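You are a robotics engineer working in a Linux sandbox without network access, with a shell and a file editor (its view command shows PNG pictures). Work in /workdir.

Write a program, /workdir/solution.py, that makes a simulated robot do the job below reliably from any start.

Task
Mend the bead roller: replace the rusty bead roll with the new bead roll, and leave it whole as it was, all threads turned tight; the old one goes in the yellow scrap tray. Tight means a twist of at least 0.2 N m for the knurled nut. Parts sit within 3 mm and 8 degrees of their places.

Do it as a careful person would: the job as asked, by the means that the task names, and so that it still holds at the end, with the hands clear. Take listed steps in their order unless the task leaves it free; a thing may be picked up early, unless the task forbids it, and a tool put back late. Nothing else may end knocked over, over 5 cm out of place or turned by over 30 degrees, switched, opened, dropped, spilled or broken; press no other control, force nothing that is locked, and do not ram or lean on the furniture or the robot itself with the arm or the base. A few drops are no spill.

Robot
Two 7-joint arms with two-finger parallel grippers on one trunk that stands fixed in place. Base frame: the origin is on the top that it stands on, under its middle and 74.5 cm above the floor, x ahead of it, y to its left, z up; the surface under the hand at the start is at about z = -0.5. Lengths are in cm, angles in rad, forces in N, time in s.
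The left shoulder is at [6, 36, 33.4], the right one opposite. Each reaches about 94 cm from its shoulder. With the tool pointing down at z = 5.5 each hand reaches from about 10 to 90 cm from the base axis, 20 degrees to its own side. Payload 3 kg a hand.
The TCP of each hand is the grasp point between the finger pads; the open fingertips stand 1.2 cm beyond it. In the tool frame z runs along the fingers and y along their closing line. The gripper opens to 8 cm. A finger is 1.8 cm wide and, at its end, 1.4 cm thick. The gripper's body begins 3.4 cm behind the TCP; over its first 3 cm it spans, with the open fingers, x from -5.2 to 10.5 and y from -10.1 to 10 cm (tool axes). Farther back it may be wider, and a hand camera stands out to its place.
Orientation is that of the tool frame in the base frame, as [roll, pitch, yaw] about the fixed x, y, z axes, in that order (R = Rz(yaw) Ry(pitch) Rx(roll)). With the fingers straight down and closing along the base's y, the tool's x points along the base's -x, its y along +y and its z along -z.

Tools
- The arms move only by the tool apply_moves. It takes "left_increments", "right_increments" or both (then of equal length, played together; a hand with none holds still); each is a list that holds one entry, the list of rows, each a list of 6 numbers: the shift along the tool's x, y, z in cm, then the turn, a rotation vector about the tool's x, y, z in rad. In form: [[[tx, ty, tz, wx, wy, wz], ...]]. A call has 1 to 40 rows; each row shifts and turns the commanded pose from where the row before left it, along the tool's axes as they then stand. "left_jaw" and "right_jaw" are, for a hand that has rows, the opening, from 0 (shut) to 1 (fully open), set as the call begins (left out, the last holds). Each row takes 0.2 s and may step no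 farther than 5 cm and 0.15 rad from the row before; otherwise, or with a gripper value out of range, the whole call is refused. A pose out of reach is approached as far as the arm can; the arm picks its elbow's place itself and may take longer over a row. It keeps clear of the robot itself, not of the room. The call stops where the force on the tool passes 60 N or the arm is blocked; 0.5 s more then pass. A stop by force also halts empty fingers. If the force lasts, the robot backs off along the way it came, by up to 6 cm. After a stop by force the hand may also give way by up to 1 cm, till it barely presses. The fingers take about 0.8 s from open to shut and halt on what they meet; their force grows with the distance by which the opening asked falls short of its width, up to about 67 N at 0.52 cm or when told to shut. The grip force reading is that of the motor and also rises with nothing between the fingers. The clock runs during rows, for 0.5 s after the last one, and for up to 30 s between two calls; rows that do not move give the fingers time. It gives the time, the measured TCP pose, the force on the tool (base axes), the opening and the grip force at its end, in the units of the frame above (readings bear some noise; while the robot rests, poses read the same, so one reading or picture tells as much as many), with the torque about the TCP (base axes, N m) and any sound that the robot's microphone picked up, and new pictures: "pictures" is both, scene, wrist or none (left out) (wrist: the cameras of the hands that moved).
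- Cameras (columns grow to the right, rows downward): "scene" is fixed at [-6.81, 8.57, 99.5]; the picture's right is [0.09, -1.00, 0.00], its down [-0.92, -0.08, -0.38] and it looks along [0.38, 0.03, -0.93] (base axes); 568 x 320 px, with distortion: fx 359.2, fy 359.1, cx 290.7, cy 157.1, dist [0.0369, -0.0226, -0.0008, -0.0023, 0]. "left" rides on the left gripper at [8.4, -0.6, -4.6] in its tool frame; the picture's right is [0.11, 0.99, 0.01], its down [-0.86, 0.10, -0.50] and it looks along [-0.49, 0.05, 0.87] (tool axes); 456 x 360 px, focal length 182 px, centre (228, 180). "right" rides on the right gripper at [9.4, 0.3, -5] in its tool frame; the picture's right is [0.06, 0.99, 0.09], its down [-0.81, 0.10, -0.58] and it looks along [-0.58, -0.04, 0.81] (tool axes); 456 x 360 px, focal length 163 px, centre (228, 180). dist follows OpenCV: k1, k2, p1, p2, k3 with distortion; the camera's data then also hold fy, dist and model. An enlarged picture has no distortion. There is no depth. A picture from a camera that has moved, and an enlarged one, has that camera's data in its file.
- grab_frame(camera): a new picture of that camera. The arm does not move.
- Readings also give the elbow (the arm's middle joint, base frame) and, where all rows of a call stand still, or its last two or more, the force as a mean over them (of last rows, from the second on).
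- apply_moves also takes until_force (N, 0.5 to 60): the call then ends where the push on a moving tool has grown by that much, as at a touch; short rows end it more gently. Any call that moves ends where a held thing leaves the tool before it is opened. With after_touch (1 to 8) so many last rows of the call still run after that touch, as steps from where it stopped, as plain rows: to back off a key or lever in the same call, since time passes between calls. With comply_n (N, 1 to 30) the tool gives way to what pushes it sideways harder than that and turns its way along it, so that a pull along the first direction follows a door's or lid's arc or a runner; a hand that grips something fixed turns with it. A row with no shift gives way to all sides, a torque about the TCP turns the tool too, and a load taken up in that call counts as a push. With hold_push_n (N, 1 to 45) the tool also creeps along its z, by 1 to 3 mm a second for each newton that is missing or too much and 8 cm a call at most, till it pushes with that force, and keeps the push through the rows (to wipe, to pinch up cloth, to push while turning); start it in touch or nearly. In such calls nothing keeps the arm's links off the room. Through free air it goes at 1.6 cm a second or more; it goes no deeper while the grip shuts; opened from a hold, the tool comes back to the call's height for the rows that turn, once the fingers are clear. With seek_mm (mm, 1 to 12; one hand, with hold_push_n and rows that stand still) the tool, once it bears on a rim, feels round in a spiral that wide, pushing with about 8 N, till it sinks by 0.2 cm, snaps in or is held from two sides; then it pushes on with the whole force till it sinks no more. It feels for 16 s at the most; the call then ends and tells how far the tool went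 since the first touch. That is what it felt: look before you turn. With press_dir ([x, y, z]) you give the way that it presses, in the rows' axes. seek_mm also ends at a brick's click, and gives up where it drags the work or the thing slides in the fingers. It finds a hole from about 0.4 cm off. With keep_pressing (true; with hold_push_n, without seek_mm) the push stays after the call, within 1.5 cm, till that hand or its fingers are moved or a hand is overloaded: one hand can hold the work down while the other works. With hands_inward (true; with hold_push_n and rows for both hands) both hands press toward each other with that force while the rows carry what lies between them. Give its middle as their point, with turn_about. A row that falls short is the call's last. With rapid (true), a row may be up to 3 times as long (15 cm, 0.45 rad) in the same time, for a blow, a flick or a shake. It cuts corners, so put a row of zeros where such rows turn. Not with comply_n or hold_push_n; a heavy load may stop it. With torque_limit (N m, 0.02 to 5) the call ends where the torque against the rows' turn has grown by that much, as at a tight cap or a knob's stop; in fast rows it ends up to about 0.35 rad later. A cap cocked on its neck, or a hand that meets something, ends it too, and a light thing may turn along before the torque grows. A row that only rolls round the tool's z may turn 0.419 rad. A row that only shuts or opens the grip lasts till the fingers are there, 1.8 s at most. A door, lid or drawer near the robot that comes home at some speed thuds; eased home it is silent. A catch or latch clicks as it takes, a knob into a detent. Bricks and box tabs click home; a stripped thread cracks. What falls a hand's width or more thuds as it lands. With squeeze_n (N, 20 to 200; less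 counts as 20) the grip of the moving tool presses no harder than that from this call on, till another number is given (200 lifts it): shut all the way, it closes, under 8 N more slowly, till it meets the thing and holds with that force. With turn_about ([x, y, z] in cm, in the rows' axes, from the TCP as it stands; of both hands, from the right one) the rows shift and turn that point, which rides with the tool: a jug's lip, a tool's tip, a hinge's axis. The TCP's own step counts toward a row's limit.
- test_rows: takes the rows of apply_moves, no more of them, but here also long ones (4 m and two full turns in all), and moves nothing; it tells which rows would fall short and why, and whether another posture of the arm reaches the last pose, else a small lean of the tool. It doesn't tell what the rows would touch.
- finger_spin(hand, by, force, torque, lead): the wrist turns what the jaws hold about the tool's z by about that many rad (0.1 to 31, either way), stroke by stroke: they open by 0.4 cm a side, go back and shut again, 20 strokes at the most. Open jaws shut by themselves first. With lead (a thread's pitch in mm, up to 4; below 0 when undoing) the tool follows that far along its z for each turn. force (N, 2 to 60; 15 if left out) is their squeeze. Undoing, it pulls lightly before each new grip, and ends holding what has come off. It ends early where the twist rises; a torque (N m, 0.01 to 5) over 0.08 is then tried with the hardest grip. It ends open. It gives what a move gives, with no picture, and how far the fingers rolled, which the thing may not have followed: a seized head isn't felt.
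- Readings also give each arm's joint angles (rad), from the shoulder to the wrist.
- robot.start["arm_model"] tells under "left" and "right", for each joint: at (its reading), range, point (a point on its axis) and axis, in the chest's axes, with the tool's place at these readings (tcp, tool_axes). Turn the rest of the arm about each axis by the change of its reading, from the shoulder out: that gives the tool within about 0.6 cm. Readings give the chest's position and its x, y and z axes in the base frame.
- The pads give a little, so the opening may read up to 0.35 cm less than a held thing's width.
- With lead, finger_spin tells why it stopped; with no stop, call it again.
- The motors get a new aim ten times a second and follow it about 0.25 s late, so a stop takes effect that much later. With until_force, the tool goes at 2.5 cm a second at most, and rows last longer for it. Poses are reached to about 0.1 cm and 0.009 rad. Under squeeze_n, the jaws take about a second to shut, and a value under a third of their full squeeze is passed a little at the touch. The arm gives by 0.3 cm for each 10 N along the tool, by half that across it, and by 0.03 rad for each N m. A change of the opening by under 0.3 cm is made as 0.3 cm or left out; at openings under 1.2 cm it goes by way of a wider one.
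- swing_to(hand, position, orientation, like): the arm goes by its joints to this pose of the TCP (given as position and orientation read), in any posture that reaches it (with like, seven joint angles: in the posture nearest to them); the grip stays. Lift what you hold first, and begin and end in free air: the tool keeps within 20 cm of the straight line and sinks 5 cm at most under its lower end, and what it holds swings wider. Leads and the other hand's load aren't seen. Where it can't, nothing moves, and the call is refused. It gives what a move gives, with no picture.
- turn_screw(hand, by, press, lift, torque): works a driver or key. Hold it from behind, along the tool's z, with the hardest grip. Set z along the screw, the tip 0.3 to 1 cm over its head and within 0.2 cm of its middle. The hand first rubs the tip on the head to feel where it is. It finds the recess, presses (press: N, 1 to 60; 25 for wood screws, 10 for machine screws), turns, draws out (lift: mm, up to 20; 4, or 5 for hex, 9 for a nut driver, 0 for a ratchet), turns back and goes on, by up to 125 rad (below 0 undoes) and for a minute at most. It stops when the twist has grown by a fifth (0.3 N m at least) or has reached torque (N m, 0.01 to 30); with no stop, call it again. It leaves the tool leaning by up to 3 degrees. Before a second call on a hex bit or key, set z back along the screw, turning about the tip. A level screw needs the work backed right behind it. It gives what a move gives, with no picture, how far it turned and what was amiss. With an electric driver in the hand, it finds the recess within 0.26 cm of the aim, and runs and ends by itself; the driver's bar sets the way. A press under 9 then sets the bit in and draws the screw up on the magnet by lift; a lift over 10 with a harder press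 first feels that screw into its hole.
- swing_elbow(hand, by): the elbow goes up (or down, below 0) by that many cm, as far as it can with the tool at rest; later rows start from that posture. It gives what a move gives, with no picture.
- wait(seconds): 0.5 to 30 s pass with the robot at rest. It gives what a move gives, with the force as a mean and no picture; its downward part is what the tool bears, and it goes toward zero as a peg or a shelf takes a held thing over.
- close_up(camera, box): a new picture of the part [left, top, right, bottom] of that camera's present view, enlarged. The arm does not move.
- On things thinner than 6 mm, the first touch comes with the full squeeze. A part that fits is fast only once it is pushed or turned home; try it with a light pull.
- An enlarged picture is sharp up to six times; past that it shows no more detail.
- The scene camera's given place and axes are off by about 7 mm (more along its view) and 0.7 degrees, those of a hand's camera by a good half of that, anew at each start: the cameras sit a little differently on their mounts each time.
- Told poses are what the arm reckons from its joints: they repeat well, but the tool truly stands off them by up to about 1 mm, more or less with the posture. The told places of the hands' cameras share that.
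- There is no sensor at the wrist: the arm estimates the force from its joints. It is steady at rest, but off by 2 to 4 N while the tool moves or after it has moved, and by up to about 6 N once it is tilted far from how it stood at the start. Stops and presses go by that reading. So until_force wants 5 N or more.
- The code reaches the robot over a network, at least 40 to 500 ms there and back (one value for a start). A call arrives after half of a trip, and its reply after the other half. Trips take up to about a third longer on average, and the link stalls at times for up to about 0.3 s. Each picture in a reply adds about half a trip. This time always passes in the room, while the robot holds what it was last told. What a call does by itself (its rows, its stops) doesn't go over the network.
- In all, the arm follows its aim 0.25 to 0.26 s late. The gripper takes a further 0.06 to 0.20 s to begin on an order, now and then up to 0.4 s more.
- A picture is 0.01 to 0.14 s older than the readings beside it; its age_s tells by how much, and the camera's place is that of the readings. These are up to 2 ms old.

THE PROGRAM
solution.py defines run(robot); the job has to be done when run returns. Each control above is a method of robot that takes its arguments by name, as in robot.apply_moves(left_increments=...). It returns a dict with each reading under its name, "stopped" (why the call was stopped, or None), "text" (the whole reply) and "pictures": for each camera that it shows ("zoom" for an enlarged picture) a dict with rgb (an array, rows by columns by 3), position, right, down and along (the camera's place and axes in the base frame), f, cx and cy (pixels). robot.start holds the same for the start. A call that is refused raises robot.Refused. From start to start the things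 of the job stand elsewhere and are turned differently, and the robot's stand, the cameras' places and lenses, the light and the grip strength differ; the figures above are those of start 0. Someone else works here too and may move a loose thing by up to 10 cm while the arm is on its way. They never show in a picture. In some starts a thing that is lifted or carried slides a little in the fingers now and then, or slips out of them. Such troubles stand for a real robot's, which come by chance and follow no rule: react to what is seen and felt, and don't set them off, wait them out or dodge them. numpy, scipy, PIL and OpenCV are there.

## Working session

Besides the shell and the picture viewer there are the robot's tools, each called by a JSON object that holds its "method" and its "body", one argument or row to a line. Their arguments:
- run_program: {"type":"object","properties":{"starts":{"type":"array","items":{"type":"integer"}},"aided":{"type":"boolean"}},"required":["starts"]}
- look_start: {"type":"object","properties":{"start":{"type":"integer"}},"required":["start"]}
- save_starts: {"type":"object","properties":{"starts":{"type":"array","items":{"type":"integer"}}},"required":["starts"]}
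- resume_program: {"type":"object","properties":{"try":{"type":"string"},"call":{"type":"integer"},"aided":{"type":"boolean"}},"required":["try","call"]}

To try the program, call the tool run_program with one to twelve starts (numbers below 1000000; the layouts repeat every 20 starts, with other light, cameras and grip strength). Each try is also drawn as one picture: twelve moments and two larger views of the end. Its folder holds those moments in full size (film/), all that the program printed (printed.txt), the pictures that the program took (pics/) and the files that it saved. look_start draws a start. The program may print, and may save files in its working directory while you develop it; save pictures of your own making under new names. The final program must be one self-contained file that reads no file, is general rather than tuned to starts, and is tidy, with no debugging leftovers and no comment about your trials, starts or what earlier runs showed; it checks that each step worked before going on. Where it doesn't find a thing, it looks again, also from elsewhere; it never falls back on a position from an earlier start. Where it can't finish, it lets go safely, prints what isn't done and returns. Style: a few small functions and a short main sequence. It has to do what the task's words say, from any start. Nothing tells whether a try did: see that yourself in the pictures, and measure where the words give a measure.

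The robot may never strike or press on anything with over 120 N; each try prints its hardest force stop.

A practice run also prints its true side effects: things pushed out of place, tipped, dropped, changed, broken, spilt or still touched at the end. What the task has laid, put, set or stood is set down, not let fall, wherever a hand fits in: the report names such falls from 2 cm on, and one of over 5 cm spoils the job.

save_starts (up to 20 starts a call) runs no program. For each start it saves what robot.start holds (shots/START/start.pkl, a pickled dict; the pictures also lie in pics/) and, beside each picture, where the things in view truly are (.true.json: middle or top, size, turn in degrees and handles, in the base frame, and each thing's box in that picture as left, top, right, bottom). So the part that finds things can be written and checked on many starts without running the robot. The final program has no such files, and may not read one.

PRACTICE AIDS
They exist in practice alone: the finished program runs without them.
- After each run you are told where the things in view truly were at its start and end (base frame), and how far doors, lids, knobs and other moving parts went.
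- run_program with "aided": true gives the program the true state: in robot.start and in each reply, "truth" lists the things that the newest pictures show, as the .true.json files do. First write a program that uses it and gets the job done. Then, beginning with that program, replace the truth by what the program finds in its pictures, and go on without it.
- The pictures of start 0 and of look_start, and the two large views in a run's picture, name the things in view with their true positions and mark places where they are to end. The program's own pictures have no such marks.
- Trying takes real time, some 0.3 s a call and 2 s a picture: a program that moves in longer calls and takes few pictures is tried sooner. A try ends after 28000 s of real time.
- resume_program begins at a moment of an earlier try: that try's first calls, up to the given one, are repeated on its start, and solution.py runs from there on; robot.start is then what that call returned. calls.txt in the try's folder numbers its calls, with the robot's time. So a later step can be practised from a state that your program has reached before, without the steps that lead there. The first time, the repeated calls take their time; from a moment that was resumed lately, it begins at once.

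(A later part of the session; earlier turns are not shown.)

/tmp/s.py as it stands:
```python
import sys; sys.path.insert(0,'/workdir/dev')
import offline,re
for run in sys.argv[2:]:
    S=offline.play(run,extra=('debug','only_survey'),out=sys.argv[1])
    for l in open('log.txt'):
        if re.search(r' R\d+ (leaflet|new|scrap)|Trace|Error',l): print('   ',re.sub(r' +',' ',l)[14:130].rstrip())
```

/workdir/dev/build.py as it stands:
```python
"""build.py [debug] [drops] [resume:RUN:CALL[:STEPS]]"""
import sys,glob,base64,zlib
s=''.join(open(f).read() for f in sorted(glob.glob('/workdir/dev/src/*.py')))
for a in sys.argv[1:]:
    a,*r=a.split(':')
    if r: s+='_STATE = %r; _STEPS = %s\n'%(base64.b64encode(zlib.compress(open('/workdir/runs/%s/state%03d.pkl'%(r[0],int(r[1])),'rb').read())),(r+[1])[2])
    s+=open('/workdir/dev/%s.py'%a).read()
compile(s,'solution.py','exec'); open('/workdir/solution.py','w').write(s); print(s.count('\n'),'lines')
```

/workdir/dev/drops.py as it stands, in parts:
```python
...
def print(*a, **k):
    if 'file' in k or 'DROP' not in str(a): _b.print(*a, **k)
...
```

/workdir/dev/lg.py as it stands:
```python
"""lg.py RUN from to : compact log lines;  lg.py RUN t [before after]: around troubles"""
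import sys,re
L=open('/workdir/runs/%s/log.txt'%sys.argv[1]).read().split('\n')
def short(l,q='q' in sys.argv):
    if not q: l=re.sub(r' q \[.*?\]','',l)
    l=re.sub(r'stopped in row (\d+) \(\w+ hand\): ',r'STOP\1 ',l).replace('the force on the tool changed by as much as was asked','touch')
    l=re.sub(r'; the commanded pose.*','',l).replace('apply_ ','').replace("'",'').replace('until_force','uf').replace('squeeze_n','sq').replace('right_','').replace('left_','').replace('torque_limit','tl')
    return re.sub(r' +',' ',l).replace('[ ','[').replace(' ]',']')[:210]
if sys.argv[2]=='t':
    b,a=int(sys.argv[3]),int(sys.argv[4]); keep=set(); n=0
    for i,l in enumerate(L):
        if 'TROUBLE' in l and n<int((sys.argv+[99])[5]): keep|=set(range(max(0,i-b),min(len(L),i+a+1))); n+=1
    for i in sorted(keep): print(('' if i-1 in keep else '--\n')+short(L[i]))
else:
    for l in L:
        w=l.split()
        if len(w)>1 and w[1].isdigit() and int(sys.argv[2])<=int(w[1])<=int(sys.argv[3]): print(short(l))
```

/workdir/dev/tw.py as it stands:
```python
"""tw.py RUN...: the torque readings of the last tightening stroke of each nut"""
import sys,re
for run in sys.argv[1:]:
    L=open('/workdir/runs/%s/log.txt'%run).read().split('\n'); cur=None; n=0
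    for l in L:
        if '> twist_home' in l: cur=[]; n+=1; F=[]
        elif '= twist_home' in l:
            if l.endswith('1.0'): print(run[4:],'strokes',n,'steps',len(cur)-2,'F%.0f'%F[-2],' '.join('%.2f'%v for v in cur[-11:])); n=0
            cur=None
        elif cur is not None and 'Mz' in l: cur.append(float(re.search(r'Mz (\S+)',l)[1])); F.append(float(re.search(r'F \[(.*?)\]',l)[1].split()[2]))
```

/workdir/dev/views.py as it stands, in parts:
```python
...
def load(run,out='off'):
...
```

{"method": "run_program", "body": {
  "starts": [129,130,131,132,133,134,135,136,137,138,139,140],
  "aided": true
}}

```text
start 129: the program ran to its end; ended at 882 s after 485 calls; force stops 0; side effects: none; picture: runs/049_start129/film.png
truly, at the start (base frame, cm): bead roller frame middle [37.5, 18.6, 5.2], turned -76.0 degrees; new bead roll middle [32.0, 41.4, 2.7], turned 21.0 degrees; bridge bar middle [37.5, 18.6, 9.5], turned -76.0 degrees; bearing keeper middle [36.3, 23.4, 7.8], turned -76.0 degrees; bearing keeper middle [38.8, 13.8, 7.8], turned -76.0 degrees; knurled nut middle [35.6, 26.3, 10.6], turned -76.0 degrees; knurled nut middle [39.5, 10.9, 10.6], turned 177.0 degrees; rusty bead roll middle [37.5, 18.6, 5.9], turned -76.0 degrees; yellow scrap tray top [29.2, -20.1, 0.1], turned -90.0 degrees; bead roller leaflet middle [59.2, 10.1, 13.0], turned -91.0 degrees; roll rest middle [32.0, 41.4, 1.5], turned -123.0 degrees; scrap tray middle [29.2, -20.1, 1.1], turned -90.0 degrees
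truly, at the end (base frame, cm): bead roller frame middle [37.9, 18.5, 5.2], turned -79.0 degrees; new bead roll middle [37.9, 18.5, 5.9], turned -79.0 degrees; bridge bar middle [37.9, 18.6, 9.5], turned -79.0 degrees; bearing keeper middle [36.9, 23.4, 7.8], turned -79.0 degrees; bearing keeper middle [38.8, 13.7, 7.8], turned -80.0 degrees; knurled nut middle [36.4, 26.3, 10.6], turned 54.0 degrees; knurled nut middle [39.3, 10.7, 10.6], turned 35.0 degrees; rusty bead roll middle [29.5, -17.6, 1.9], turned -29.0 degrees; yellow scrap tray top [29.2, -20.1, 0.1], turned -90.0 degrees; shop rag middle [56.0, 89.7, 16.8], its own corners [[51.0, 96.3, 15.9], [58.0, 97.4, 16.0], [68.1, 88.2, 18.6], [51.9, 77.6, 16.1]], 53% lying open; orange t-shirt middle [21.6, 80.8, 3.8], its own corners (two of the hem, then the upper outer ends) [[10.6, 80.8, 0.4], [23.3, 82.0, -0.2], [12.0, 70.4, 0.8], [13.8, 87.5, -0.2]], the middle of its top edge [33.5, 78.8, 0.2], 13% lying open
The bead roller is mended.
clock 882 calls 485 pics 193 real 1747 cpu 92

start 130: the program ran to its end; ended at 759 s after 499 calls; force stops 0; side effects: none; picture: runs/049_start130/film.png
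truly, at the start (base frame, cm): bead roller frame middle [33.5, 10.3, 5.0], turned -133.0 degrees; new bead roll middle [39.7, 44.8, 2.7], turned 154.0 degrees; bridge bar middle [33.5, 10.3, 9.0], turned -133.0 degrees; bearing keeper middle [36.7, 13.6, 7.5], turned -133.0 degrees; bearing keeper middle [30.3, 6.9, 7.5], turned -133.0 degrees; knurled nut middle [38.6, 15.6, 10.1], turned -133.0 degrees; knurled nut middle [28.4, 4.9, 10.1], turned -133.0 degrees; rusty bead roll middle [33.5, 10.3, 5.8], turned -133.0 degrees; yellow scrap tray top [24.6, -18.5, 0.3], turned -99.0 degrees; bead roller leaflet middle [58.8, 16.8, 13.2], turned -90.0 degrees; roll rest middle [38.0, 46.1, 1.6], turned -76.0 degrees
truly, at the end (base frame, cm): bead roller frame middle [33.4, 10.3, 5.0], turned -134.0 degrees; new bead roll middle [33.4, 10.2, 5.8], turned 46.0 degrees; bridge bar middle [33.4, 10.3, 9.0], turned -134.0 degrees; bearing keeper middle [36.6, 13.6, 7.5], turned -134.0 degrees; bearing keeper middle [30.2, 7.0, 7.5], turned -135.0 degrees; knurled nut middle [38.5, 15.6, 10.1], turned -55.0 degrees; knurled nut middle [28.2, 5.0, 10.1], turned 39.0 degrees; rusty bead roll middle [25.0, -16.6, 2.0], turned -165.0 degrees; yellow scrap tray top [24.6, -18.5, 0.3], turned -99.0 degrees; roll rest middle [38.0, 46.1, 1.6], turned -76.0 degrees
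The bead roller is mended.
clock 759 calls 499 pics 204 real 1434 cpu 85

start 131: the program ran to its end; ended at 876 s after 542 calls; force stops 0; side effects: none; picture: runs/049_start131/film.png
truly, at the start (base frame, cm): bead roller frame middle [19.0, 18.1, 4.9], turned -96.0 degrees; new bead roll middle [27.3, 42.0, 2.5], turned -164.0 degrees; bridge bar middle [19.0, 18.1, 9.0], turned -96.0 degrees; knurled nut middle [19.8, 25.7, 10.0], turned -96.0 degrees; knurled nut middle [18.2, 10.5, 10.2], turned -82.0 degrees; rusty bead roll middle [19.0, 18.1, 5.6], turned -96.0 degrees; yellow scrap tray top [27.2, -17.2, 0.0], turned -97.0 degrees; bead roller leaflet middle [58.0, 9.8, 12.9], turned -93.0 degrees; roll rest middle [29.0, 41.6, 1.3], turned -129.0 degrees; scrap tray middle [27.2, -17.2, 1.2], turned -97.0 degrees
truly, at the end (base frame, cm): bead roller frame middle [19.2, 17.8, 4.9], turned -96.0 degrees; new bead roll middle [19.2, 17.8, 5.6], turned 84.0 degrees; bridge bar middle [19.2, 17.9, 9.0], turned -96.0 degrees; bearing keeper middle [18.7, 13.1, 7.4], turned -97.0 degrees; knurled nut middle [20.0, 25.4, 10.0], turned 40.0 degrees; knurled nut middle [18.3, 10.3, 10.0], turned 145.0 degrees; rusty bead roll middle [29.1, -15.4, 1.8], turned -106.0 degrees; yellow scrap tray top [27.2, -17.2, 0.0], turned -97.0 degrees; roll rest middle [29.0, 41.6, 1.3], turned -129.0 degrees; shop rag middle [56.0, 89.0, 16.7], its own corners [[51.1, 95.7, 15.8], [58.1, 96.7, 15.9], [68.1, 87.4, 18.5], [51.7, 76.9, 16.1]], 53% lying open; orange t-shirt middle [21.5, 80.4, 3.7], its own corners (two of the hem, then the upper outer ends) [[10.5, 80.6, 0.4], [23.2, 81.6, -0.3], [11.8, 70.2, 0.7], [13.8, 87.3, -0.3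]], the middle of its top edge [33.3, 78.3, 0.1], 13% lying open
The bead roller is mended.
clock 876 calls 542 pics 222 real 1660 cpu 123

start 132: the program ran to its end; ended at 6912 s after 2709 calls; force stops 0; side effects: none; picture: runs/049_start132/film.png
truly, at the start (base frame, cm): bead roller frame middle [35.7, -2.0, 5.1], turned -86.0 degrees; new bead roll middle [35.4, 38.4, 2.8], turned -59.0 degrees; bridge bar middle [35.7, -2.0, 9.1], turned -86.0 degrees; bearing keeper middle [35.4, 2.6, 7.6], turned -86.0 degrees; knurled nut middle [35.2, 5.4, 10.1], turned -86.0 degrees; knurled nut middle [36.2, -9.4, 10.3], turned -56.0 degrees; rusty bead roll middle [35.7, -2.0, 5.8], turned -86.0 degrees; yellow scrap tray top [33.2, -23.9, 0.4], turned -84.0 degrees; bead roller leaflet middle [61.6, -0.9, 13.2], turned -94.0 degrees; scrap tray middle [33.2, -23.9, 1.5], turned -84.0 degrees; roll rest middle [37.2, 37.5, 1.6], turned -95.0 degrees
truly, at the end (base frame, cm): bead roller frame middle [35.7, -2.0, 5.1], turned -86.0 degrees; new bead roll middle [31.5, 16.3, 1.7], turned -32.0 degrees; bridge bar middle [54.0, -39.0, 0.3], turned -135.0 degrees; bearing keeper middle [28.4, 13.5, 1.1], turned -93.0 degrees; bearing keeper middle [42.0, 15.0, 1.1], turned -75.0 degrees; knurled nut middle [31.5, 12.0, 0.6], turned 113.0 degrees; knurled nut middle [18.0, 9.0, 0.6], turned 80.0 degrees; rusty bead roll middle [33.3, -23.9, 2.1], turned -59.0 degrees; yellow scrap tray top [33.2, -23.9, 0.4], turned -84.0 degrees; orange t-shirt middle [28.0, 75.8, 4.1], its own corners (two of the hem, then the upper outer ends) [[17.1, 76.1, 0.7], [29.8, 76.9, 0.1], [18.1, 65.7, 1.0], [20.5, 82.8, 0.1]], the middle of its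 top edge [39.8, 73.4, 0.5], 13% lying open; roll rest middle [37.2, 37.5, 1.6], turned -95.0 degrees; shop rag middle [62.7, 83.5, 17.0], its own corners [[58.0, 90.3, 16.2], [65.0, 91.1, 16.3], [74.8, 81.7, 18.8], [58.2, 71.6, 16.4]], 53% lying open
Trying again: the new roll slipped out of the fingers.
Trying again: the new roll is nowhere to be seen.
Trying again: the new roll is nowhere to be seen.
Trying again: the new roll is nowhere to be seen.
Trying again: the new roll is nowhere to be seen.
Trying again: the new roll is nowhere to be seen.
Trying again: the new roll is nowhere to be seen.
Giving up: the right arm has not got all the way. Not done: fit (new roll), fit (keeper), fit (keeper), fit (bridge bar), screw on (knurled nut), screw on (knurled nut), put back (bridge bar).
clock 6912 calls 2709 pics 1621 real 8500 cpu 2276

start 133: the program ran to its end; ended at 824 s after 494 calls; force stops 0; side effects: none; picture: runs/049_start133/film.png
truly, at the start (base frame, cm): bead roller frame middle [34.1, 8.2, 4.5], turned -111.0 degrees; new bead roll middle [36.6, 43.3, 2.1], turned 34.0 degrees; bridge bar middle [34.1, 8.2, 8.6], turned -111.0 degrees; bearing keeper middle [35.8, 12.7, 7.0], turned -111.0 degrees; bearing keeper middle [32.5, 3.7, 7.0], turned -111.0 degrees; knurled nut middle [36.8, 15.3, 9.8], turned 151.0 degrees; knurled nut middle [31.5, 1.1, 9.7], turned -117.0 degrees; rusty bead roll middle [34.1, 8.2, 5.2], turned -111.0 degrees; yellow scrap tray top [32.2, -17.9, -0.4], turned -115.0 degrees; bead roller leaflet middle [58.4, 20.9, 12.5], turned -92.0 degrees; roll rest middle [37.6, 43.3, 0.9], turned -94.0 degrees; scrap tray middle [32.2, -17.9, 0.6], turned -115.0 degrees
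truly, at the end (base frame, cm): bead roller frame middle [33.9, 8.3, 4.5], turned -113.0 degrees; new bead roll middle [33.9, 8.2, 5.2], turned -113.0 degrees; bridge bar middle [33.9, 8.3, 8.6], turned -113.0 degrees; bearing keeper middle [35.8, 12.6, 7.0], turned -113.0 degrees; bearing keeper middle [32.1, 3.9, 7.0], turned -112.0 degrees; knurled nut middle [36.9, 15.3, 9.6], turned -59.0 degrees; knurled nut middle [31.0, 1.2, 9.6], turned -167.0 degrees; rusty bead roll middle [32.6, -18.1, 1.4], turned -134.0 degrees; yellow scrap tray top [32.2, -17.9, -0.4], turned -115.0 degrees; roll rest middle [37.6, 43.3, 0.9], turned -94.0 degrees
Trying again: the keeper was not where it had been.
The bead roller is mended.
clock 824 calls 494 pics 212 real 1517 cpu 129

start 134: the program ran to its end; ended at 831 s after 506 calls; force stops 0; side effects: none; picture: runs/049_start134/film.png
truly, at the start (base frame, cm): bead roller frame middle [28.2, 11.6, 5.3], turned -105.0 degrees; new bead roll middle [27.6, 40.8, 2.9], turned -38.0 degrees; bridge bar middle [28.2, 11.6, 9.6], turned -105.0 degrees; bearing keeper middle [29.5, 16.3, 7.9], turned -105.0 degrees; bearing keeper middle [26.9, 6.9, 7.9], turned -105.0 degrees; knurled nut middle [30.2, 19.2, 10.8], turned -60.0 degrees; knurled nut middle [26.1, 4.1, 10.6], turned -105.0 degrees; rusty bead roll middle [28.2, 11.6, 6.1], turned -105.0 degrees; yellow scrap tray top [35.9, -14.0, 0.3], turned -54.0 degrees; bead roller leaflet middle [56.5, 14.6, 13.2], turned -90.0 degrees; roll rest middle [26.3, 42.8, 1.7], turned -92.0 degrees; scrap tray middle [35.9, -14.0, 1.5], turned -54.0 degrees
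truly, at the end (base frame, cm): bead roller frame middle [28.1, 11.6, 5.3], turned -106.0 degrees; new bead roll middle [28.2, 11.6, 6.1], turned -105.0 degrees; bridge bar middle [28.2, 11.7, 9.6], turned -105.0 degrees; bearing keeper middle [29.4, 16.3, 7.9], turned -106.0 degrees; bearing keeper middle [26.9, 7.0, 7.9], turned -106.0 degrees; knurled nut middle [30.2, 19.2, 10.6], turned 117.0 degrees; knurled nut middle [26.0, 4.1, 10.6], turned 123.0 degrees; rusty bead roll middle [36.2, -13.8, 2.1], turned -105.0 degrees; yellow scrap tray top [35.9, -14.0, 0.3], turned -54.0 degrees; roll rest middle [26.3, 42.8, 1.7], turned -92.0 degrees
The bead roller is mended.
clock 831 calls 506 pics 199 real 1658 cpu 116

start 135: the program ran to its end; ended at 834 s after 497 calls; force stops 0; side effects: none; picture: runs/049_start135/film.png
truly, at the start (base frame, cm): bead roller frame middle [38.8, 10.3, 4.9], turned -108.0 degrees; new bead roll middle [31.8, 37.9, 2.4], turned 140.0 degrees; bridge bar middle [38.8, 10.3, 9.2], turned -108.0 degrees; knurled nut middle [41.2, 17.9, 10.4], turned -74.0 degrees; knurled nut middle [36.4, 2.7, 10.3], turned -108.0 degrees; rusty bead roll middle [38.8, 10.3, 5.7], turned -108.0 degrees; yellow scrap tray top [36.8, -21.9, -0.2], turned -122.0 degrees; bead roller leaflet middle [59.7, 2.8, 12.6], turned -90.0 degrees; scrap tray middle [36.8, -21.9, 0.9], turned -122.0 degrees; roll rest middle [33.2, 37.0, 1.2], turned -90.0 degrees
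truly, at the end (base frame, cm): bead roller frame middle [38.9, 10.4, 4.9], turned -109.0 degrees; new bead roll middle [38.9, 10.4, 5.6], turned 72.0 degrees; bridge bar middle [38.9, 10.4, 9.2], turned -109.0 degrees; bearing keeper middle [40.5, 15.1, 7.5], turned -109.0 degrees; knurled nut middle [41.4, 18.0, 10.3], turned -22.0 degrees; knurled nut middle [36.3, 2.8, 10.3], turned -18.0 degrees; rusty bead roll middle [36.8, -22.2, 1.6], turned -121.0 degrees; yellow scrap tray top [36.9, -21.9, -0.2], turned -122.0 degrees; shop rag middle [53.6, 84.3, 16.4], its own corners [[48.3, 90.7, 15.6], [55.2, 92.2, 15.7], [65.9, 83.6, 18.2], [50.2, 72.1, 15.8]], 53% lying open; roll rest middle [33.2, 37.1, 1.2], turned -90.0 degrees; orange t-shirt middle [19.8, 73.4, 3.5], its own corners (two of the hem, then the upper outer ends) [[8.9, 72.8, 0.1], [21.5, 74.7, -0.5], [10.8, 62.5, 0.4], [11.7, 79.7, -0.5]], the middle of its top edge [31.8, 72.2, -0.1], 13% lying open
Trying again: the bridge bar was not where it had been.
The bead roller is mended.
clock 834 calls 497 pics 202 real 1582 cpu 110

start 136: the program ran to its end; ended at 1184 s after 555 calls; force stops 48, the hardest at 75 N; side effects: none; picture: runs/049_start136/film.png
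truly, at the start (base frame, cm): bead roller frame middle [21.6, 15.5, 4.5], turned -5.0 degrees; new bead roll middle [25.3, 33.3, 2.1], turned -179.0 degrees; bridge bar middle [21.6, 15.5, 8.6], turned -5.0 degrees; bearing keeper middle [16.8, 15.8, 7.0], turned -5.0 degrees; bearing keeper middle [26.3, 15.1, 7.0], turned -5.0 degrees; knurled nut middle [14.0, 16.1, 9.9], turned 72.0 degrees; knurled nut middle [29.1, 14.8, 9.8], turned -145.0 degrees; rusty bead roll middle [21.6, 15.5, 5.2], turned -5.0 degrees; yellow scrap tray top [23.0, -18.1, -0.4], turned -82.0 degrees; bead roller leaflet middle [50.7, 3.1, 12.5], turned -98.0 degrees; shop rag middle [54.8, 85.1, 16.3], its own corners [[50.4, 92.1, 15.5], [57.4, 92.6, 15.6], [66.9, 82.8, 18.1], [49.8, 73.4, 15.7]], 53% lying open; roll rest middle [26.1, 35.3, 1.0], turned -90.0 degrees
truly, at the end (base frame, cm): bead roller frame middle [24.7, 9.9, 4.5], turned -3.0 degrees; new bead roll middle [24.7, 9.9, 5.2], turned -4.0 degrees; bridge bar middle [24.7, 9.9, 8.6], turned -3.0 degrees; bearing keeper middle [20.0, 10.2, 7.0], turned -4.0 degrees; bearing keeper middle [29.4, 9.6, 7.0], turned -3.0 degrees; knurled nut middle [18.0, -3.0, -0.1], turned 31.0 degrees; knurled nut middle [32.3, 9.4, 9.6], turned -127.0 degrees; rusty bead roll middle [22.9, -16.1, 1.4], turned 45.0 degrees; yellow scrap tray top [23.0, -18.1, -0.4], turned -82.0 degrees; roll rest middle [26.1, 35.3, 1.0], turned -90.0 degrees
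Trying again: the knurled nut does not get tight.
Trying again: the knurled nut does not get tight.
Trying again: the knurled nut does not get tight.
Trying again: the knurled nut does not get tight.
Trying again: the knurled nut does not get tight.
Trying again: the knurled nut does not get tight.
Trying again: the knurled nut does not get tight.
Giving up: the knurled nut does not get tight. Not done: screw on (knurled nut), screw on (knurled nut), put back (bridge bar).
clock 1184 calls 555 pics 186 real 2053 cpu 134

start 137: the program ran to its end; ended at 846 s after 549 calls; force stops 0; side effects: none; picture: runs/049_start137/film.png
truly, at the start (base frame, cm): bead roller frame middle [25.1, 5.2, 5.0], turned -163.0 degrees; new bead roll middle [34.2, 34.6, 2.6], turned 22.0 degrees; bridge bar middle [25.1, 5.2, 9.1], turned -163.0 degrees; bearing keeper middle [29.7, 6.6, 7.5], turned -163.0 degrees; bearing keeper middle [20.6, 3.8, 7.5], turned -163.0 degrees; knurled nut middle [32.5, 7.5, 10.2], turned -163.0 degrees; knurled nut middle [17.8, 2.9, 10.2], turned -163.0 degrees; rusty bead roll middle [25.1, 5.2, 5.7], turned -163.0 degrees; yellow scrap tray top [31.5, -15.1, 0.1], turned -90.0 degrees; bead roller leaflet middle [55.6, 21.2, 12.9], turned -79.0 degrees; scrap tray middle [31.5, -15.1, 1.2], turned -90.0 degrees
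truly, at the end (base frame, cm): bead roller frame middle [25.2, 5.3, 5.0], turned -162.0 degrees; new bead roll middle [25.2, 5.3, 5.7], turned 18.0 degrees; bridge bar middle [25.2, 5.3, 9.1], turned -162.0 degrees; bearing keeper middle [29.8, 6.7, 7.5], turned -162.0 degrees; bearing keeper middle [20.7, 3.8, 7.5], turned -162.0 degrees; knurled nut middle [32.5, 7.6, 10.2], turned -31.0 degrees; knurled nut middle [17.9, 3.0, 10.2], turned -52.0 degrees; rusty bead roll middle [31.3, -15.2, 1.8], turned -150.0 degrees; yellow scrap tray top [31.5, -15.1, 0.1], turned -90.0 degrees; roll rest middle [33.3, 36.5, 1.4], turned -51.0 degrees; shop rag middle [49.4, 90.3, 16.7], its own corners [[44.0, 96.5, 15.9], [50.9, 98.1, 16.0], [61.7, 89.8, 18.5], [46.2, 77.9, 16.1]], 53% lying open; orange t-shirt middle [15.8, 78.8, 3.8], its own corners (two of the hem, then the upper outer ends) [[4.9, 77.9, 0.4], [17.4, 80.1, -0.2], [7.0, 67.7, 0.7], [7.5, 85.0, -0.2]], the middle of its top edge [27.8, 77.7, 0.2], 13% lying open
The bead roller is mended.
clock 846 calls 549 pics 210 real 1615 cpu 98

start 138: the program ran to its end; ended at 911 s after 488 calls; force stops 0; side effects: none; picture: runs/049_start138/film.png
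truly, at the start (base frame, cm): bead roller frame middle [25.8, 10.5, 5.0], turned -144.0 degrees; new bead roll middle [33.8, 38.3, 2.9], turned 97.0 degrees; bridge bar middle [25.8, 10.5, 9.0], turned -144.0 degrees; bearing keeper middle [29.6, 13.3, 7.5], turned -144.0 degrees; bearing keeper middle [21.9, 7.7, 7.5], turned -144.0 degrees; knurled nut middle [31.9, 15.0, 10.2], turned 149.0 degrees; knurled nut middle [19.6, 6.0, 10.1], turned -144.0 degrees; rusty bead roll middle [25.8, 10.5, 5.7], turned -144.0 degrees; yellow scrap tray top [36.2, -11.2, 0.1], turned -130.0 degrees; bead roller leaflet middle [60.8, 15.6, 13.0], turned -91.0 degrees; roll rest middle [33.9, 38.3, 1.4], turned -83.0 degrees; scrap tray middle [36.2, -11.2, 1.2], turned -130.0 degrees
truly, at the end (base frame, cm): bead roller frame middle [25.8, 10.4, 5.0], turned -144.0 degrees; new bead roll middle [25.8, 10.4, 5.7], turned 36.0 degrees; bridge bar middle [25.8, 10.5, 9.0], turned -144.0 degrees; bearing keeper middle [29.6, 13.2, 7.5], turned -144.0 degrees; bearing keeper middle [22.0, 7.6, 7.5], turned -144.0 degrees; knurled nut middle [31.9, 14.9, 10.1], turned -59.0 degrees; knurled nut middle [19.7, 5.9, 10.1], turned 98.0 degrees; rusty bead roll middle [36.2, -11.2, 1.8], turned -165.0 degrees; yellow scrap tray top [36.2, -11.2, 0.1], turned -130.0 degrees; roll rest middle [33.9, 38.3, 1.4], turned -83.0 degrees
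The bead roller is mended.
clock 911 calls 488 pics 185 real 1692 cpu 81

start 139: the program ran to its end; ended at 732 s after 478 calls; force stops 0; side effects: none; picture: runs/049_start139/film.png
truly, at the start (base frame, cm): bead roller frame middle [31.6, 9.5, 5.3], turned -169.0 degrees; new bead roll middle [35.8, 41.5, 2.9], turned 27.0 degrees; bridge bar middle [31.6, 9.5, 9.5], turned -169.0 degrees; bearing keeper middle [36.4, 10.5, 7.9], turned -169.0 degrees; bearing keeper middle [26.8, 8.6, 7.9], turned -169.0 degrees; knurled nut middle [39.2, 11.0, 10.7], turned -13.0 degrees; knurled nut middle [24.0, 8.0, 10.8], turned -113.0 degrees; rusty bead roll middle [31.6, 9.5, 6.1], turned -169.0 degrees; yellow scrap tray top [38.2, -21.6, 0.3], turned -114.0 degrees; bead roller leaflet middle [59.8, 8.2, 13.2], turned -90.0 degrees; roll rest middle [33.9, 42.1, 1.7], turned -108.0 degrees; scrap tray middle [38.2, -21.6, 1.4], turned -114.0 degrees
truly, at the end (base frame, cm): bead roller frame middle [31.6, 9.4, 5.3], turned -168.0 degrees; new bead roll middle [31.5, 9.4, 6.0], turned -169.0 degrees; bridge bar middle [31.6, 9.4, 9.5], turned -168.0 degrees; bearing keeper middle [36.3, 10.3, 7.9], turned -169.0 degrees; bearing keeper middle [26.8, 8.4, 7.9], turned -168.0 degrees; knurled nut middle [39.2, 10.9, 10.6], turned -21.0 degrees; knurled nut middle [23.9, 7.8, 10.6], turned 39.0 degrees; rusty bead roll middle [38.3, -21.4, 2.1], turned 105.0 degrees; yellow scrap tray top [38.2, -21.6, 0.3], turned -114.0 degrees; roll rest middle [33.9, 42.1, 1.7], turned -108.0 degrees; orange t-shirt middle [18.6, 78.8, 4.0], its own corners (two of the hem, then the upper outer ends) [[7.7, 77.8, 0.7], [20.2, 80.1, 0.1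], [9.8, 67.6, 1.0], [10.3, 84.9, 0.1]], the middle of its top edge [30.6, 77.8, 0.5], 13% lying open
The bead roller is mended.
clock 732 calls 478 pics 193 real 1322 cpu 76

start 140: the program ran to its end; ended at 972 s after 489 calls; force stops 0; side effects: none; picture: runs/049_start140/film.png
truly, at the start (base frame, cm): bead roller frame middle [28.7, 10.1, 5.0], turned -125.0 degrees; new bead roll middle [27.6, 41.6, 2.5], turned 37.0 degrees; bridge bar middle [28.7, 10.1, 9.2], turned -125.0 degrees; bearing keeper middle [31.6, 14.1, 7.6], turned -125.0 degrees; bearing keeper middle [25.9, 6.1, 7.6], turned -125.0 degrees; knurled nut middle [33.3, 16.6, 10.4], turned -103.0 degrees; knurled nut middle [24.2, 3.6, 10.4], turned -163.0 degrees; rusty bead roll middle [28.7, 10.1, 5.7], turned -125.0 degrees; yellow scrap tray top [23.7, -13.0, -0.1], turned -87.0 degrees; bead roller leaflet middle [52.5, 5.4, 12.8], turned -91.0 degrees; roll rest middle [26.8, 41.9, 1.3], turned -88.0 degrees; scrap tray middle [23.7, -13.0, 1.1], turned -87.0 degrees
truly, at the end (base frame, cm): bead roller frame middle [28.8, 10.1, 5.0], turned -125.0 degrees; new bead roll middle [28.8, 10.1, 5.7], turned 55.0 degrees; bridge bar middle [28.8, 10.2, 9.2], turned -125.0 degrees; bearing keeper middle [31.5, 14.1, 7.6], turned -125.0 degrees; knurled nut middle [33.3, 16.6, 10.3], turned -41.0 degrees; rusty bead roll middle [25.8, -12.7, 1.8], turned -89.0 degrees; yellow scrap tray top [23.7, -13.0, -0.1], turned -87.0 degrees; roll rest middle [26.8, 41.9, 1.3], turned -88.0 degrees
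Trying again: the bridge bar slipped out of the fingers.
The bead roller is mended.
clock 972 calls 489 pics 193 real 1773 cpu 119
```

```bash
cd /workdir && python3 dev/build.py && python3 dev/tw.py $(cd runs; ls -d 049_start*) | cut -c1-170
```

```text
1593 lines
start129 strokes 2 steps 17 F18 0.01 0.02 0.07 0.15 0.14 0.13 0.05 0.18 0.35 0.49 0.23
start129 strokes 1 steps 18 F24 0.03 0.09 0.11 0.14 -0.16 0.07 0.05 0.10 0.54 0.68 0.10
start130 strokes 2 steps 7 F16 0.10 0.00 0.12 -0.03 0.02 0.13 0.39 0.48 0.08
start130 strokes 3 steps 1 F16 -0.18 0.50 0.09
start131 strokes 3 steps 2 F30 -0.10 0.23 0.75 -0.05
start131 strokes 2 steps 13 F23 0.04 0.08 0.04 0.07 0.00 0.08 0.02 0.35 0.34 0.98 0.30
start133 strokes 2 steps 14 F20 -0.03 -0.02 -0.13 -0.13 -0.17 -0.23 -0.18 -0.05 0.21 0.48 -0.23
start133 strokes 2 steps 7 F26 -0.28 -0.19 -0.09 0.10 -0.03 -0.01 0.33 0.36 -0.09
start134 strokes 2 steps 9 F20 -0.09 -0.03 0.13 0.03 0.13 0.12 0.08 0.17 0.35 0.82 0.36
start134 strokes 2 steps 8 F26 -0.05 -0.03 0.07 0.03 0.10 -0.14 0.05 0.32 0.56 0.44
start135 strokes 2 steps 13 F25 -0.06 0.06 0.03 -0.02 -0.01 -0.13 0.07 0.13 0.30 0.56 0.33
start135 strokes 1 steps 17 F21 0.00 -0.19 -0.22 -0.06 -0.18 -0.14 0.04 0.10 0.11 0.29 0.34
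start137 strokes 3 steps 2 F24 0.04 0.21 0.48 0.34
start137 strokes 2 steps 12 F22 0.02 0.05 -0.07 -0.02 0.03 0.02 -0.02 0.11 0.34 0.55 0.12
start138 strokes 2 steps 2 F26 -0.34 0.33 0.51 0.18
start138 strokes 2 steps 6 F24 -0.15 -0.17 -0.08 0.09 0.11 0.27 0.57 0.12
start139 strokes 2 steps 7 F29 0.11 0.23 0.11 0.08 0.15 0.11 0.29 0.76 0.09
start139 strokes 2 steps 9 F30 0.10 0.18 0.14 0.09 0.09 0.11 0.18 0.05 0.50 0.71 0.06
start140 strokes 1 steps 18 F30 -0.05 0.00 -0.10 0.01 0.08 -0.03 -0.10 0.01 0.16 0.46 0.31
start140 strokes 2 steps 1 F25 0.18 0.56 0.14
```

```bash
cd /workdir; n=$(grep -n "> start_thread" runs/049_start136/log.txt | head -1 | cut -d: -f1); c=$(sed -n ${n}p runs/049_start136/log.txt | awk '{print $2}'); python3 dev/lg.py 049_start136 $((c+19)) $((c+48)) q | cut -c1-200
```

```text
 721.6 317 . l 2 {uf: 9} [32.04 8.79 11.73] F [-0.7 0.3 0.4] Mz 0.2 w 2.67 q [0.9 -0.03 -0.09 2.81 -0.01 0.36 1.25] 
 721.6 318 m114 bead roller OK - sc [0.95 0.9] d [0.01 0.01 -0.] [0.0, 0.0, 0.0] ERR [0.05 -0. -0.04] yaw -0 tilt 0/0 #0 0.1s
 721.6 318 > lower left
 724.1 319 . l 9 {uf: 6} [32.17 8.82 11.33] F [-0.5 2.3 1.5] Mz 0.16 w 2.67 q [0.89 -0.02 -0.09 2.8 -0.02 0.36 1.26] STOP4 touch
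 724.1 319 = lower 0.069
 724.1 319 = guide_in 1.0
 727.0 320 . l 10 [32.35 8.85 11.25] F [-4.9 -2.4 4.2] Mz 0.22 w 2.67 q [0.85 -0.01 -0.05 2.79 -0.01 0.36 -2.54] 
 727.0 320 > holds_fast left
 728.0 321 . l 1 [32.35 8.85 11.25] F [-2. -4.9 -4.1] Mz 0.21 w 2.67 q [0.85 -0.01 -0.05 2.79 -0.01 0.36 -2.54] 
 729.1 322 . l 1 [32.35 8.84 11.25] F [-4.5 -2.3 4.] Mz 0.22 w 2.67 q [0.85 -0.01 -0.05 2.79 -0.01 0.36 -2.54] 
 729.1 322 = holds_fast 1.0
 731.2 323 . l 3 {jaw: 0.49} [32.42 8.85 15.09] F [-1.2 -0.2 -0.7] Mz 0.07 w 3.96 q [0.84 -0.14 -0.04 2.79 -0.02 0.49 -2.52] 
 731.2 323 grip 3.7 left [32.25 8.83 11.04] in part [0. 0. 1.55] lean 0.00 twist 2.02 strain 0.00 clear 0.91 0.0s
 731.2 323 > reach_for knurled nut left
 737.6 324 . l 27 {jaw: 0.49} [32.18 8.78 18.1] F [-1.1 0.7 -1.1] Mz 0.18 w 3.96 q [0.4 -0.26 0.44 2.78 0.19 0.6 1.1] 
 737.6 325 m115 bead roller OK - sc [0.95 0.93] d [-0.01 -0.04 -0.01] [0.0, 0.0, 0.001] ERR [0.04 -0.04 -0.04] yaw -0 tilt 0/0 #0 0.1s
 737.6 326 m116 knurled nut OK bead sc [0.83 0.99] d [0.01 0. 0.23] [-0.0, -0.0, 0.002] ERR [-0.05 -0. -0.02] yaw 41 tilt 0/0 #0 0.1s
 741.4 327 . l 4 {uf: 9} [32.26 8.79 14.24] F [-1.4 0.7 0.8] Mz 0.14 w 3.96 q [0.36 -0.13 0.47 2.79 0.13 0.46 1.15] 
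 741.4 328 m117 bead roller OK - sc [0.96 0.89] d [-0. 0.02 0.01] [0.0, 0.0, -0.001] ERR [0.04 -0.03 -0.04] yaw -0 tilt 0/0 #0 0.1s
 741.4 329 m118 knurled nut OK bead sc [0.86 1.] d [-0. -0. -0.01] [-0.0, -0.0, 0.003] ERR [-0.05 0.01 -0.02] yaw 41 tilt 0/0 #0 0.1s
 745.3 330 . l 8 {uf: 9} [32.26 8.86 11.24] F [0.1 0.7 -0.4] Mz 0.16 w 3.96 q [0.33 -0.01 0.47 2.8 0.02 0.36 1.23] 
 749.2 331 . l 10 {sq: 20, tl: 0.3, jaw: 0.0} [32.24 8.87 11.18] F [-0.9 1.2 -0.7] Mz 0.12 w 2.67 q [0.39 -0.01 0.42 2.8 -0. 0.35 -2.52] 
 752.5 332 . l 11 {jaw: 0.49} [32.29 8.92 11.18] F [-1.1 1. -0.4] Mz 0.12 w 3.87 q [0.35 -0.01 0.45 2.8 -0.01 0.36 1.11] 
 756.4 333 . l 10 {sq: 20, tl: 0.3, jaw: 0.0} [32.21 8.9 11.09] F [-4.9 -0.4 1.3] Mz 0.14 w 2.73 q [0.39 -0.01 0.41 2.8 -0.01 0.35 -2.67] 
 760.2 334 . l 12 {jaw: 0.49} [32.28 8.91 11.1] F [0.9 0.5 0.2] Mz 0.17 w 3.93 q [0.37 -0.01 0.43 2.8 -0.01 0.36 1.12] 
 764.4 335 . l 10 {sq: 20, tl: 0.3, jaw: 0.0} [32.22 8.9 11.] F [-4.9 -0.7 -0.3] Mz 0.21 w 2.73 q [0.4 -0. 0.41 2.8 0. 0.35 -2.68] 
 767.8 336 . l 12 {jaw: 0.49} [32.26 8.91 10.93] F [-0.9 0.8 -0.6] Mz 0.22 w 3.93 q [0.39 -0. 0.41 2.8 -0.01 0.35 1.13] 
 771.5 337 . l 10 {sq: 20, tl: 0.3, jaw: 0.0} [32.27 8.9 10.86] F [-1.5 0.1 -0.1] Mz 0.12 w 2.73 q [0.39 0. 0.41 2.8 -0.01 0.34 -2.66] 
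 775.0 338 . l 11 {jaw: 0.49} [32.25 8.86 10.83] F [-1.1 1.2 -1.4] Mz 0.17 w 3.93 q [0.39 0. 0.41 2.8 -0.02 0.34 1.13] 
 778.9 339 . l 10 {sq: 20, tl: 0.3, jaw: 0.0} [32.25 8.88 10.79] F [-2.1 -1.2 -1.3] Mz 0.1 w 2.73 q [0.38 0.01 0.42 2.8 -0.02 0.34 -2.66] 
 782.1 340 . l 11 {jaw: 0.49} [32.26 8.88 10.86] F [-0.9 -0.2 -1.2] Mz 0.11 w 3.93 q [0.41 0. 0.4 2.8 -0.02 0.34 1.13] 
 786.5 341 . l 10 {sq: 20, tl: 0.3, jaw: 0.0} [32.25 8.9 10.75] F [-1.8 -1. 0.1] Mz 0.14 w 2.7 q [0.38 0.01 0.42 2.8 -0.02 0.34 -2.65] 
 789.8 342 . l 11 {jaw: 0.49} [32.24 8.88 10.74] F [-1.2 -0.8 -0.1] Mz 0.12 w 3.9 q [0.41 0.01 0.39 2.8 -0.02 0.34 1.13] 
 794.3 343 . l 10 {sq: 20, tl: 0.3, jaw: 0.0} [32.27 8.9 10.65] F [-1.6 0.3 -1.] Mz 0.17 w 2.7 q [0.37 0.01 0.43 2.8 -0.03 0.34 -2.65] 
 797.6 344 . l 11 {jaw: 0.49} [32.22 8.89 10.63] F [-1.4 -1.2 -0.4] Mz 0.16 w 3.9 q [0.42 0.01 0.38 2.79 -0.03 0.34 1.13] 
 801.5 345 . l 10 {sq: 20, tl: 0.3, jaw: 0.0} [32.22 8.89 10.51] F [-4.5 -0.4 1.] Mz 0.16 w 2.7 q [0.35 0.02 0.44 2.8 -0.03 0.33 -2.66] 
 805.0 346 . l 12 {jaw: 0.49} [32.26 8.9 10.69] F [-0.7 0.1 -1.] Mz 0.13 w 3.9 q [0.4 0.01 0.4 2.8 -0.03 0.34 1.13] 
```

```bash
cd /workdir && grep -v " \. apply\| \. swing" runs/049_start132/log.txt | awk '/new roll slipped/{f=1} f' | grep -v "inspect" | head -12 | cut -c1-170
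```

```text
 430.4 195    !! TROUBLE the new roll slipped out of the fingers
 430.4 195  > find new roll
 480.9 217    R060 new roll NO 2 2 lost 0.9s [0.74 1.  ] [0.72 1.  ]
 523.3 232    R061 new roll NO 1 1 lost 0.4s [0.1  0.11]
 548.6 244    R062 new roll NO 1 1 lost 0.4s [0.18 0.1 ]
 576.6 256    R063 new roll NO 1 1 lost 0.4s [0.76 1.  ]
 630.7 276    R064 new roll NO 1 1 lost 0.4s [0.76 1.  ]
 659.2 288    R065 new roll NO 1 1 lost 0.3s [0.73 0.84]
 689.2 300    R066 new roll NO 1 1 lost 0.4s [0.14 0.15]
 717.0 312    R067 new roll NO 1 1 lost 0.4s [0.74 1.  ]
 771.4 332    R068 new roll NO 1 1 lost 0.4s [0.77 1.  ]
 800.3 344    R069 new roll NO 1 1 lost 0.3s [0.71 0.86]
```

```bash
cd /workdir && python3 dev/lg.py 049_start136 347 378 | cut -c1-175 | head -48; python3 dev/lg.py 049_start136 310 316 | cut -c1-175
```

```text
 808.7 347 . l 9 {sq: 20, tl: 0.3, jaw: 0.0} [32.25 8.89 10.62] F [-1.1 0.9 0.6] Mz 0.02 w 2.67 
 811.8 348 . l 10 {jaw: 0.49} [32.27 8.88 10.61] F [-1.8 0.5 0.2] Mz 0.11 w 3.99 
 811.8 348 > twist_home left knurled nut
 815.3 349 . l 11 {sq: 200, jaw: 0.0} [32.27 8.88 10.6] F [-11.6 11.8 38.7] Mz 0.11 w 2.61 
 816.5 350 . l 1 [32.27 8.88 10.6] F [-9.4 12.4 39.2] Mz -0.05 w 2.61 
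 818.1 352 . l 1 [32.27 8.88 10.6] F [-9.9 11.8 39.1] Mz 0.06 w 2.61 
 819.8 354 . l 1 [32.27 8.87 10.59] F [-9.6 12.4 39.2] Mz 0.03 w 2.61 
 821.4 356 . l 1 [32.27 8.87 10.59] F [-11.7 11.5 41.2] Mz 0.12 w 2.61 
 823.0 358 . l 1 [32.27 8.87 10.58] F [-10.4 13.5 40.8] Mz 0.11 w 2.61 
 824.7 360 . l 1 [32.27 8.87 10.58] F [-12.4 13.4 43.1] Mz 0.12 w 2.61 
 826.4 362 . l 1 [32.26 8.87 10.57] F [-11.5 14.4 42.9] Mz 0.1 w 2.61 
 828.0 364 . l 1 [32.26 8.87 10.57] F [-12.3 13.4 42.1] Mz 0.06 w 2.61 
 829.8 366 . l 1 [32.26 8.86 10.57] F [-13.2 14.3 43.5] Mz 0.1 w 2.61 
 831.4 368 . l 1 [32.26 8.85 10.56] F [-12.4 13.9 43.7] Mz 0.13 w 2.61 
 833.1 370 . l 1 [32.26 8.85 10.56] F [-14.4 15.4 45.] Mz 0.23 w 2.61 
 834.8 372 . l 1 [32.25 8.85 10.55] F [-13.1 15.5 43.5] Mz 0.19 w 2.61 
 836.4 374 . l 1 [32.25 8.85 10.54] F [-13.5 13.6 45.6] Mz 0.05 w 2.64 
 838.1 376 . l 1 [32.25 8.85 10.54] F [-11.6 11.7 39.1] Mz 0.16 w 2.61 
 839.7 378 . l 1 [32.25 8.85 10.54] F [-13. 12.6 40.4] Mz 0.05 w 2.61 
 710.4 310 m109 knurled nut OK left sc [0.93 1.] d [-0.12 -0.01 0.13] [0.014, -0.008, -0.0] ERR [0.01 -0.04 0.] yaw -26 tilt 0/1 #3 0.3s
 710.4 310 > guide_in left knurled nut
 715.5 311 . l 12 [32.02 8.79 14.72] F [-0.7 0.1 -1.3] Mz 0.05 w 2.67 
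 715.5 312 m110 bead roller OK - sc [0.95 0.93] d [0.07 0.01 0.01] [0.0, 0.0, -0.003] ERR [0.06 -0.01 -0.06] yaw -0 tilt 0/0 #0 0.1s
 715.5 313 m111 knurled nut OK left sc [0.92 1.] d [0.06 0. -0.03] [-0.01, 0.006, -0.0] ERR [-0.01 0.02 -0.05] yaw -26 tilt 0/1 #4 0.3s
 718.8 314 . l 5 {uf: 9} [32.24 8.85 12.51] F [-0.2 0.7 1.] Mz 0.12 w 2.67 
 718.8 315 m112 bead roller OK - sc [0.94 0.86] d [-0.02 -0.01 0.02] [0.0, 0.0, -0.0] ERR [0.04 -0.01 -0.04] yaw -0 tilt 0/0 #0 0.1s
 718.8 316 m113 knurled nut OK left sc [0.94 1.] d [-0.04 -0. 0.03] [-0.003, 0.001, -0.0] ERR [0.07 -0.04 -0.04] yaw -26 tilt 0/0 #5 0.4s
```

View /workdir/runs/049_start132/m060.jpg

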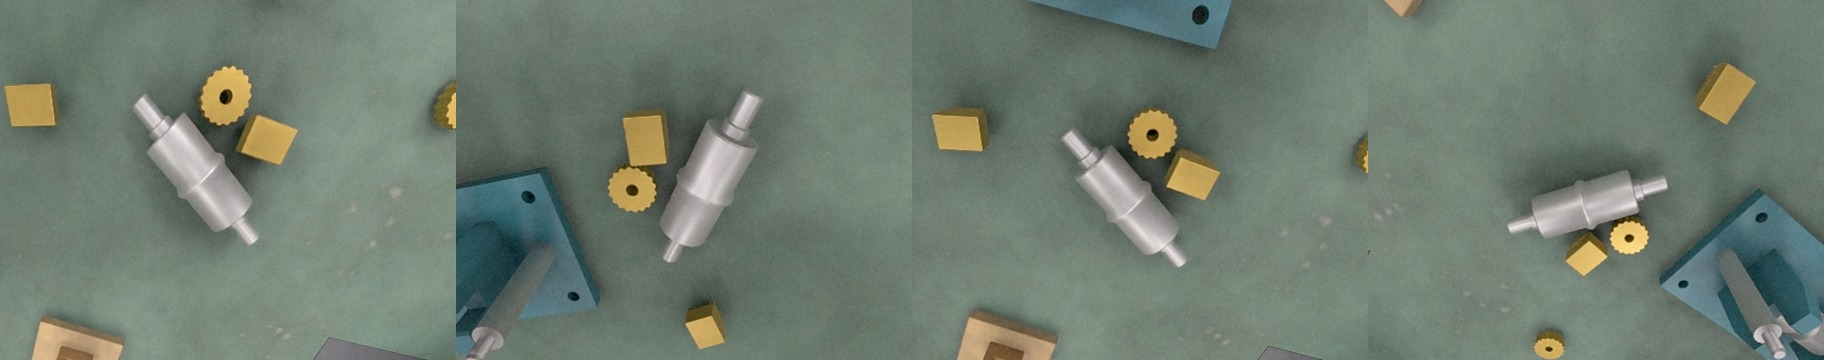

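```bash
cd /workdir && python3 - <<'E'
import pickle,numpy as np
st=pickle.load(open('runs/049_start132/state195.pkl','rb'))
for n,t in zip('nut nut bar keeper keeper old new'.split(),st['things'][5:]): print(n,None if t[1] is None else t[1][:3,3].round(1),end='; ')
print()
E
python3 dev/lg.py 049_start136 386 412 | cut -c1-215 | head -40
```

```text
nut [36.1 18.1  0. ]; nut [18.1  9.1  0. ]; bar [ 54.  -38.9  -0.2]; keeper [30.1 15.1 -0.1]; keeper [42.  15.  -0.1]; old [ 33.3 -23.9   2.1]; new None; 
 846.4 386 . l 1 [32.24 8.86 10.51] F [-12.6 14. 45.2] Mz 0.14 w 2.61 
 850.5 388 . l 13 [32.27 8.87 10.5] F [1.6 -2.4 0.8] Mz 0.27 w 2.61 
 850.5 388 = twist_home 0.0
 854.2 389 . l 12 {jaw: 0.49} [32.24 8.91 10.65] F [-0.3 -0.8 0.2] Mz 0.14 w 3.93 
 854.2 389 > twist_home left knurled nut
 857.5 390 . l 11 {sq: 200, jaw: 0.0} [32.25 8.88 10.65] F [-11.2 13.7 46.4] Mz 0.1 w 2.67 
 858.5 391 . l 1 [32.25 8.89 10.64] F [-13.5 13.9 47.4] Mz -0.01 w 2.64 
 860.2 393 . l 1 [32.26 8.89 10.63] F [-11.8 14.3 45.3] Mz 0.02 w 2.64 
 861.9 395 . l 1 [32.26 8.89 10.62] F [-14.5 15.6 48.9] Mz 0.04 w 2.64 
 863.5 397 . l 1 [32.27 8.89 10.6] F [-16.3 16.7 49.8] Mz 0.17 w 2.64 
 865.1 399 . l 1 [32.28 8.88 10.58] F [-14.9 16.6 51.3] Mz 0.12 w 2.64 
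 867.2 401 . l 1 [32.27 8.91 10.56] F [-1.7 1.7 1.5] Mz 0.15 w 2.64 STOP1 the force on the tool passed its limit at 60 N (the readings are from after the stop)
 867.2 401 = twist_home 0.0
 869.5 402 . l 5 {jaw: 0.49} [32.28 8.9 10.48] F [-0.8 0.1 0.8] Mz 0.16 w 3.93 
 869.5 402 > twist_home left knurled nut
 872.9 403 . l 11 {sq: 200, jaw: 0.0} [32.3 8.92 10.48] F [-13.9 16.4 51.2] Mz 0.13 w 2.64 
 874.0 404 . l 1 [32.3 8.91 10.48] F [-13.9 17.6 53.4] Mz 0.11 w 2.64 
 875.9 406 . l 1 [32.29 8.94 10.47] F [-2.1 1.6 1.4] Mz 0.04 w 2.64 STOP1 the force on the tool passed its limit at 60 N (the readings are from after the stop)
 875.9 406 = twist_home 0.0
 877.6 407 . l 3 {jaw: 0.49} [32.26 8.91 10.6] F [-1.2 1.2 -0.3] Mz 0.01 w 3.93 
 877.6 407 > twist_home left knurled nut
 881.3 408 . l 11 {sq: 200, jaw: 0.0} [32.26 8.97 10.56] F [-1.5 1.8 1.] Mz 0.01 w 2.73 STOP11 the force on the tool passed its limit at 60 N (the readings are from after the stop)
 881.3 408 = twist_home 0.0
 883.1 409 . l 3 {jaw: 0.49} [32.26 8.97 10.55] F [-0.9 0.2 0.8] Mz 0.03 w 3.93 
 883.1 409 > twist_home left knurled nut
 886.6 410 . l 11 {sq: 200, jaw: 0.0} [32.26 8.99 10.55] F [-1.5 1.8 1.7] Mz 0.11 w 2.73 STOP11 the force on the tool passed its limit at 60 N (the readings are from after the stop)
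 886.6 410 = twist_home 0.0
 888.3 411 . l 3 {jaw: 0.49} [32.26 8.99 10.55] F [-1.2 0.1 1.] Mz 0.1 w 3.93 
 888.3 411 > twist_home left knurled nut
 892.0 412 . l 11 {sq: 200, jaw: 0.0} [32.25 9.01 10.55] F [-1.9 2.1 1.9] Mz 0.07 w 2.73 STOP11 the force on the tool passed its limit at 61 N (the readings are from after the stop)
 892.0 412 = twist_home 0.0
```

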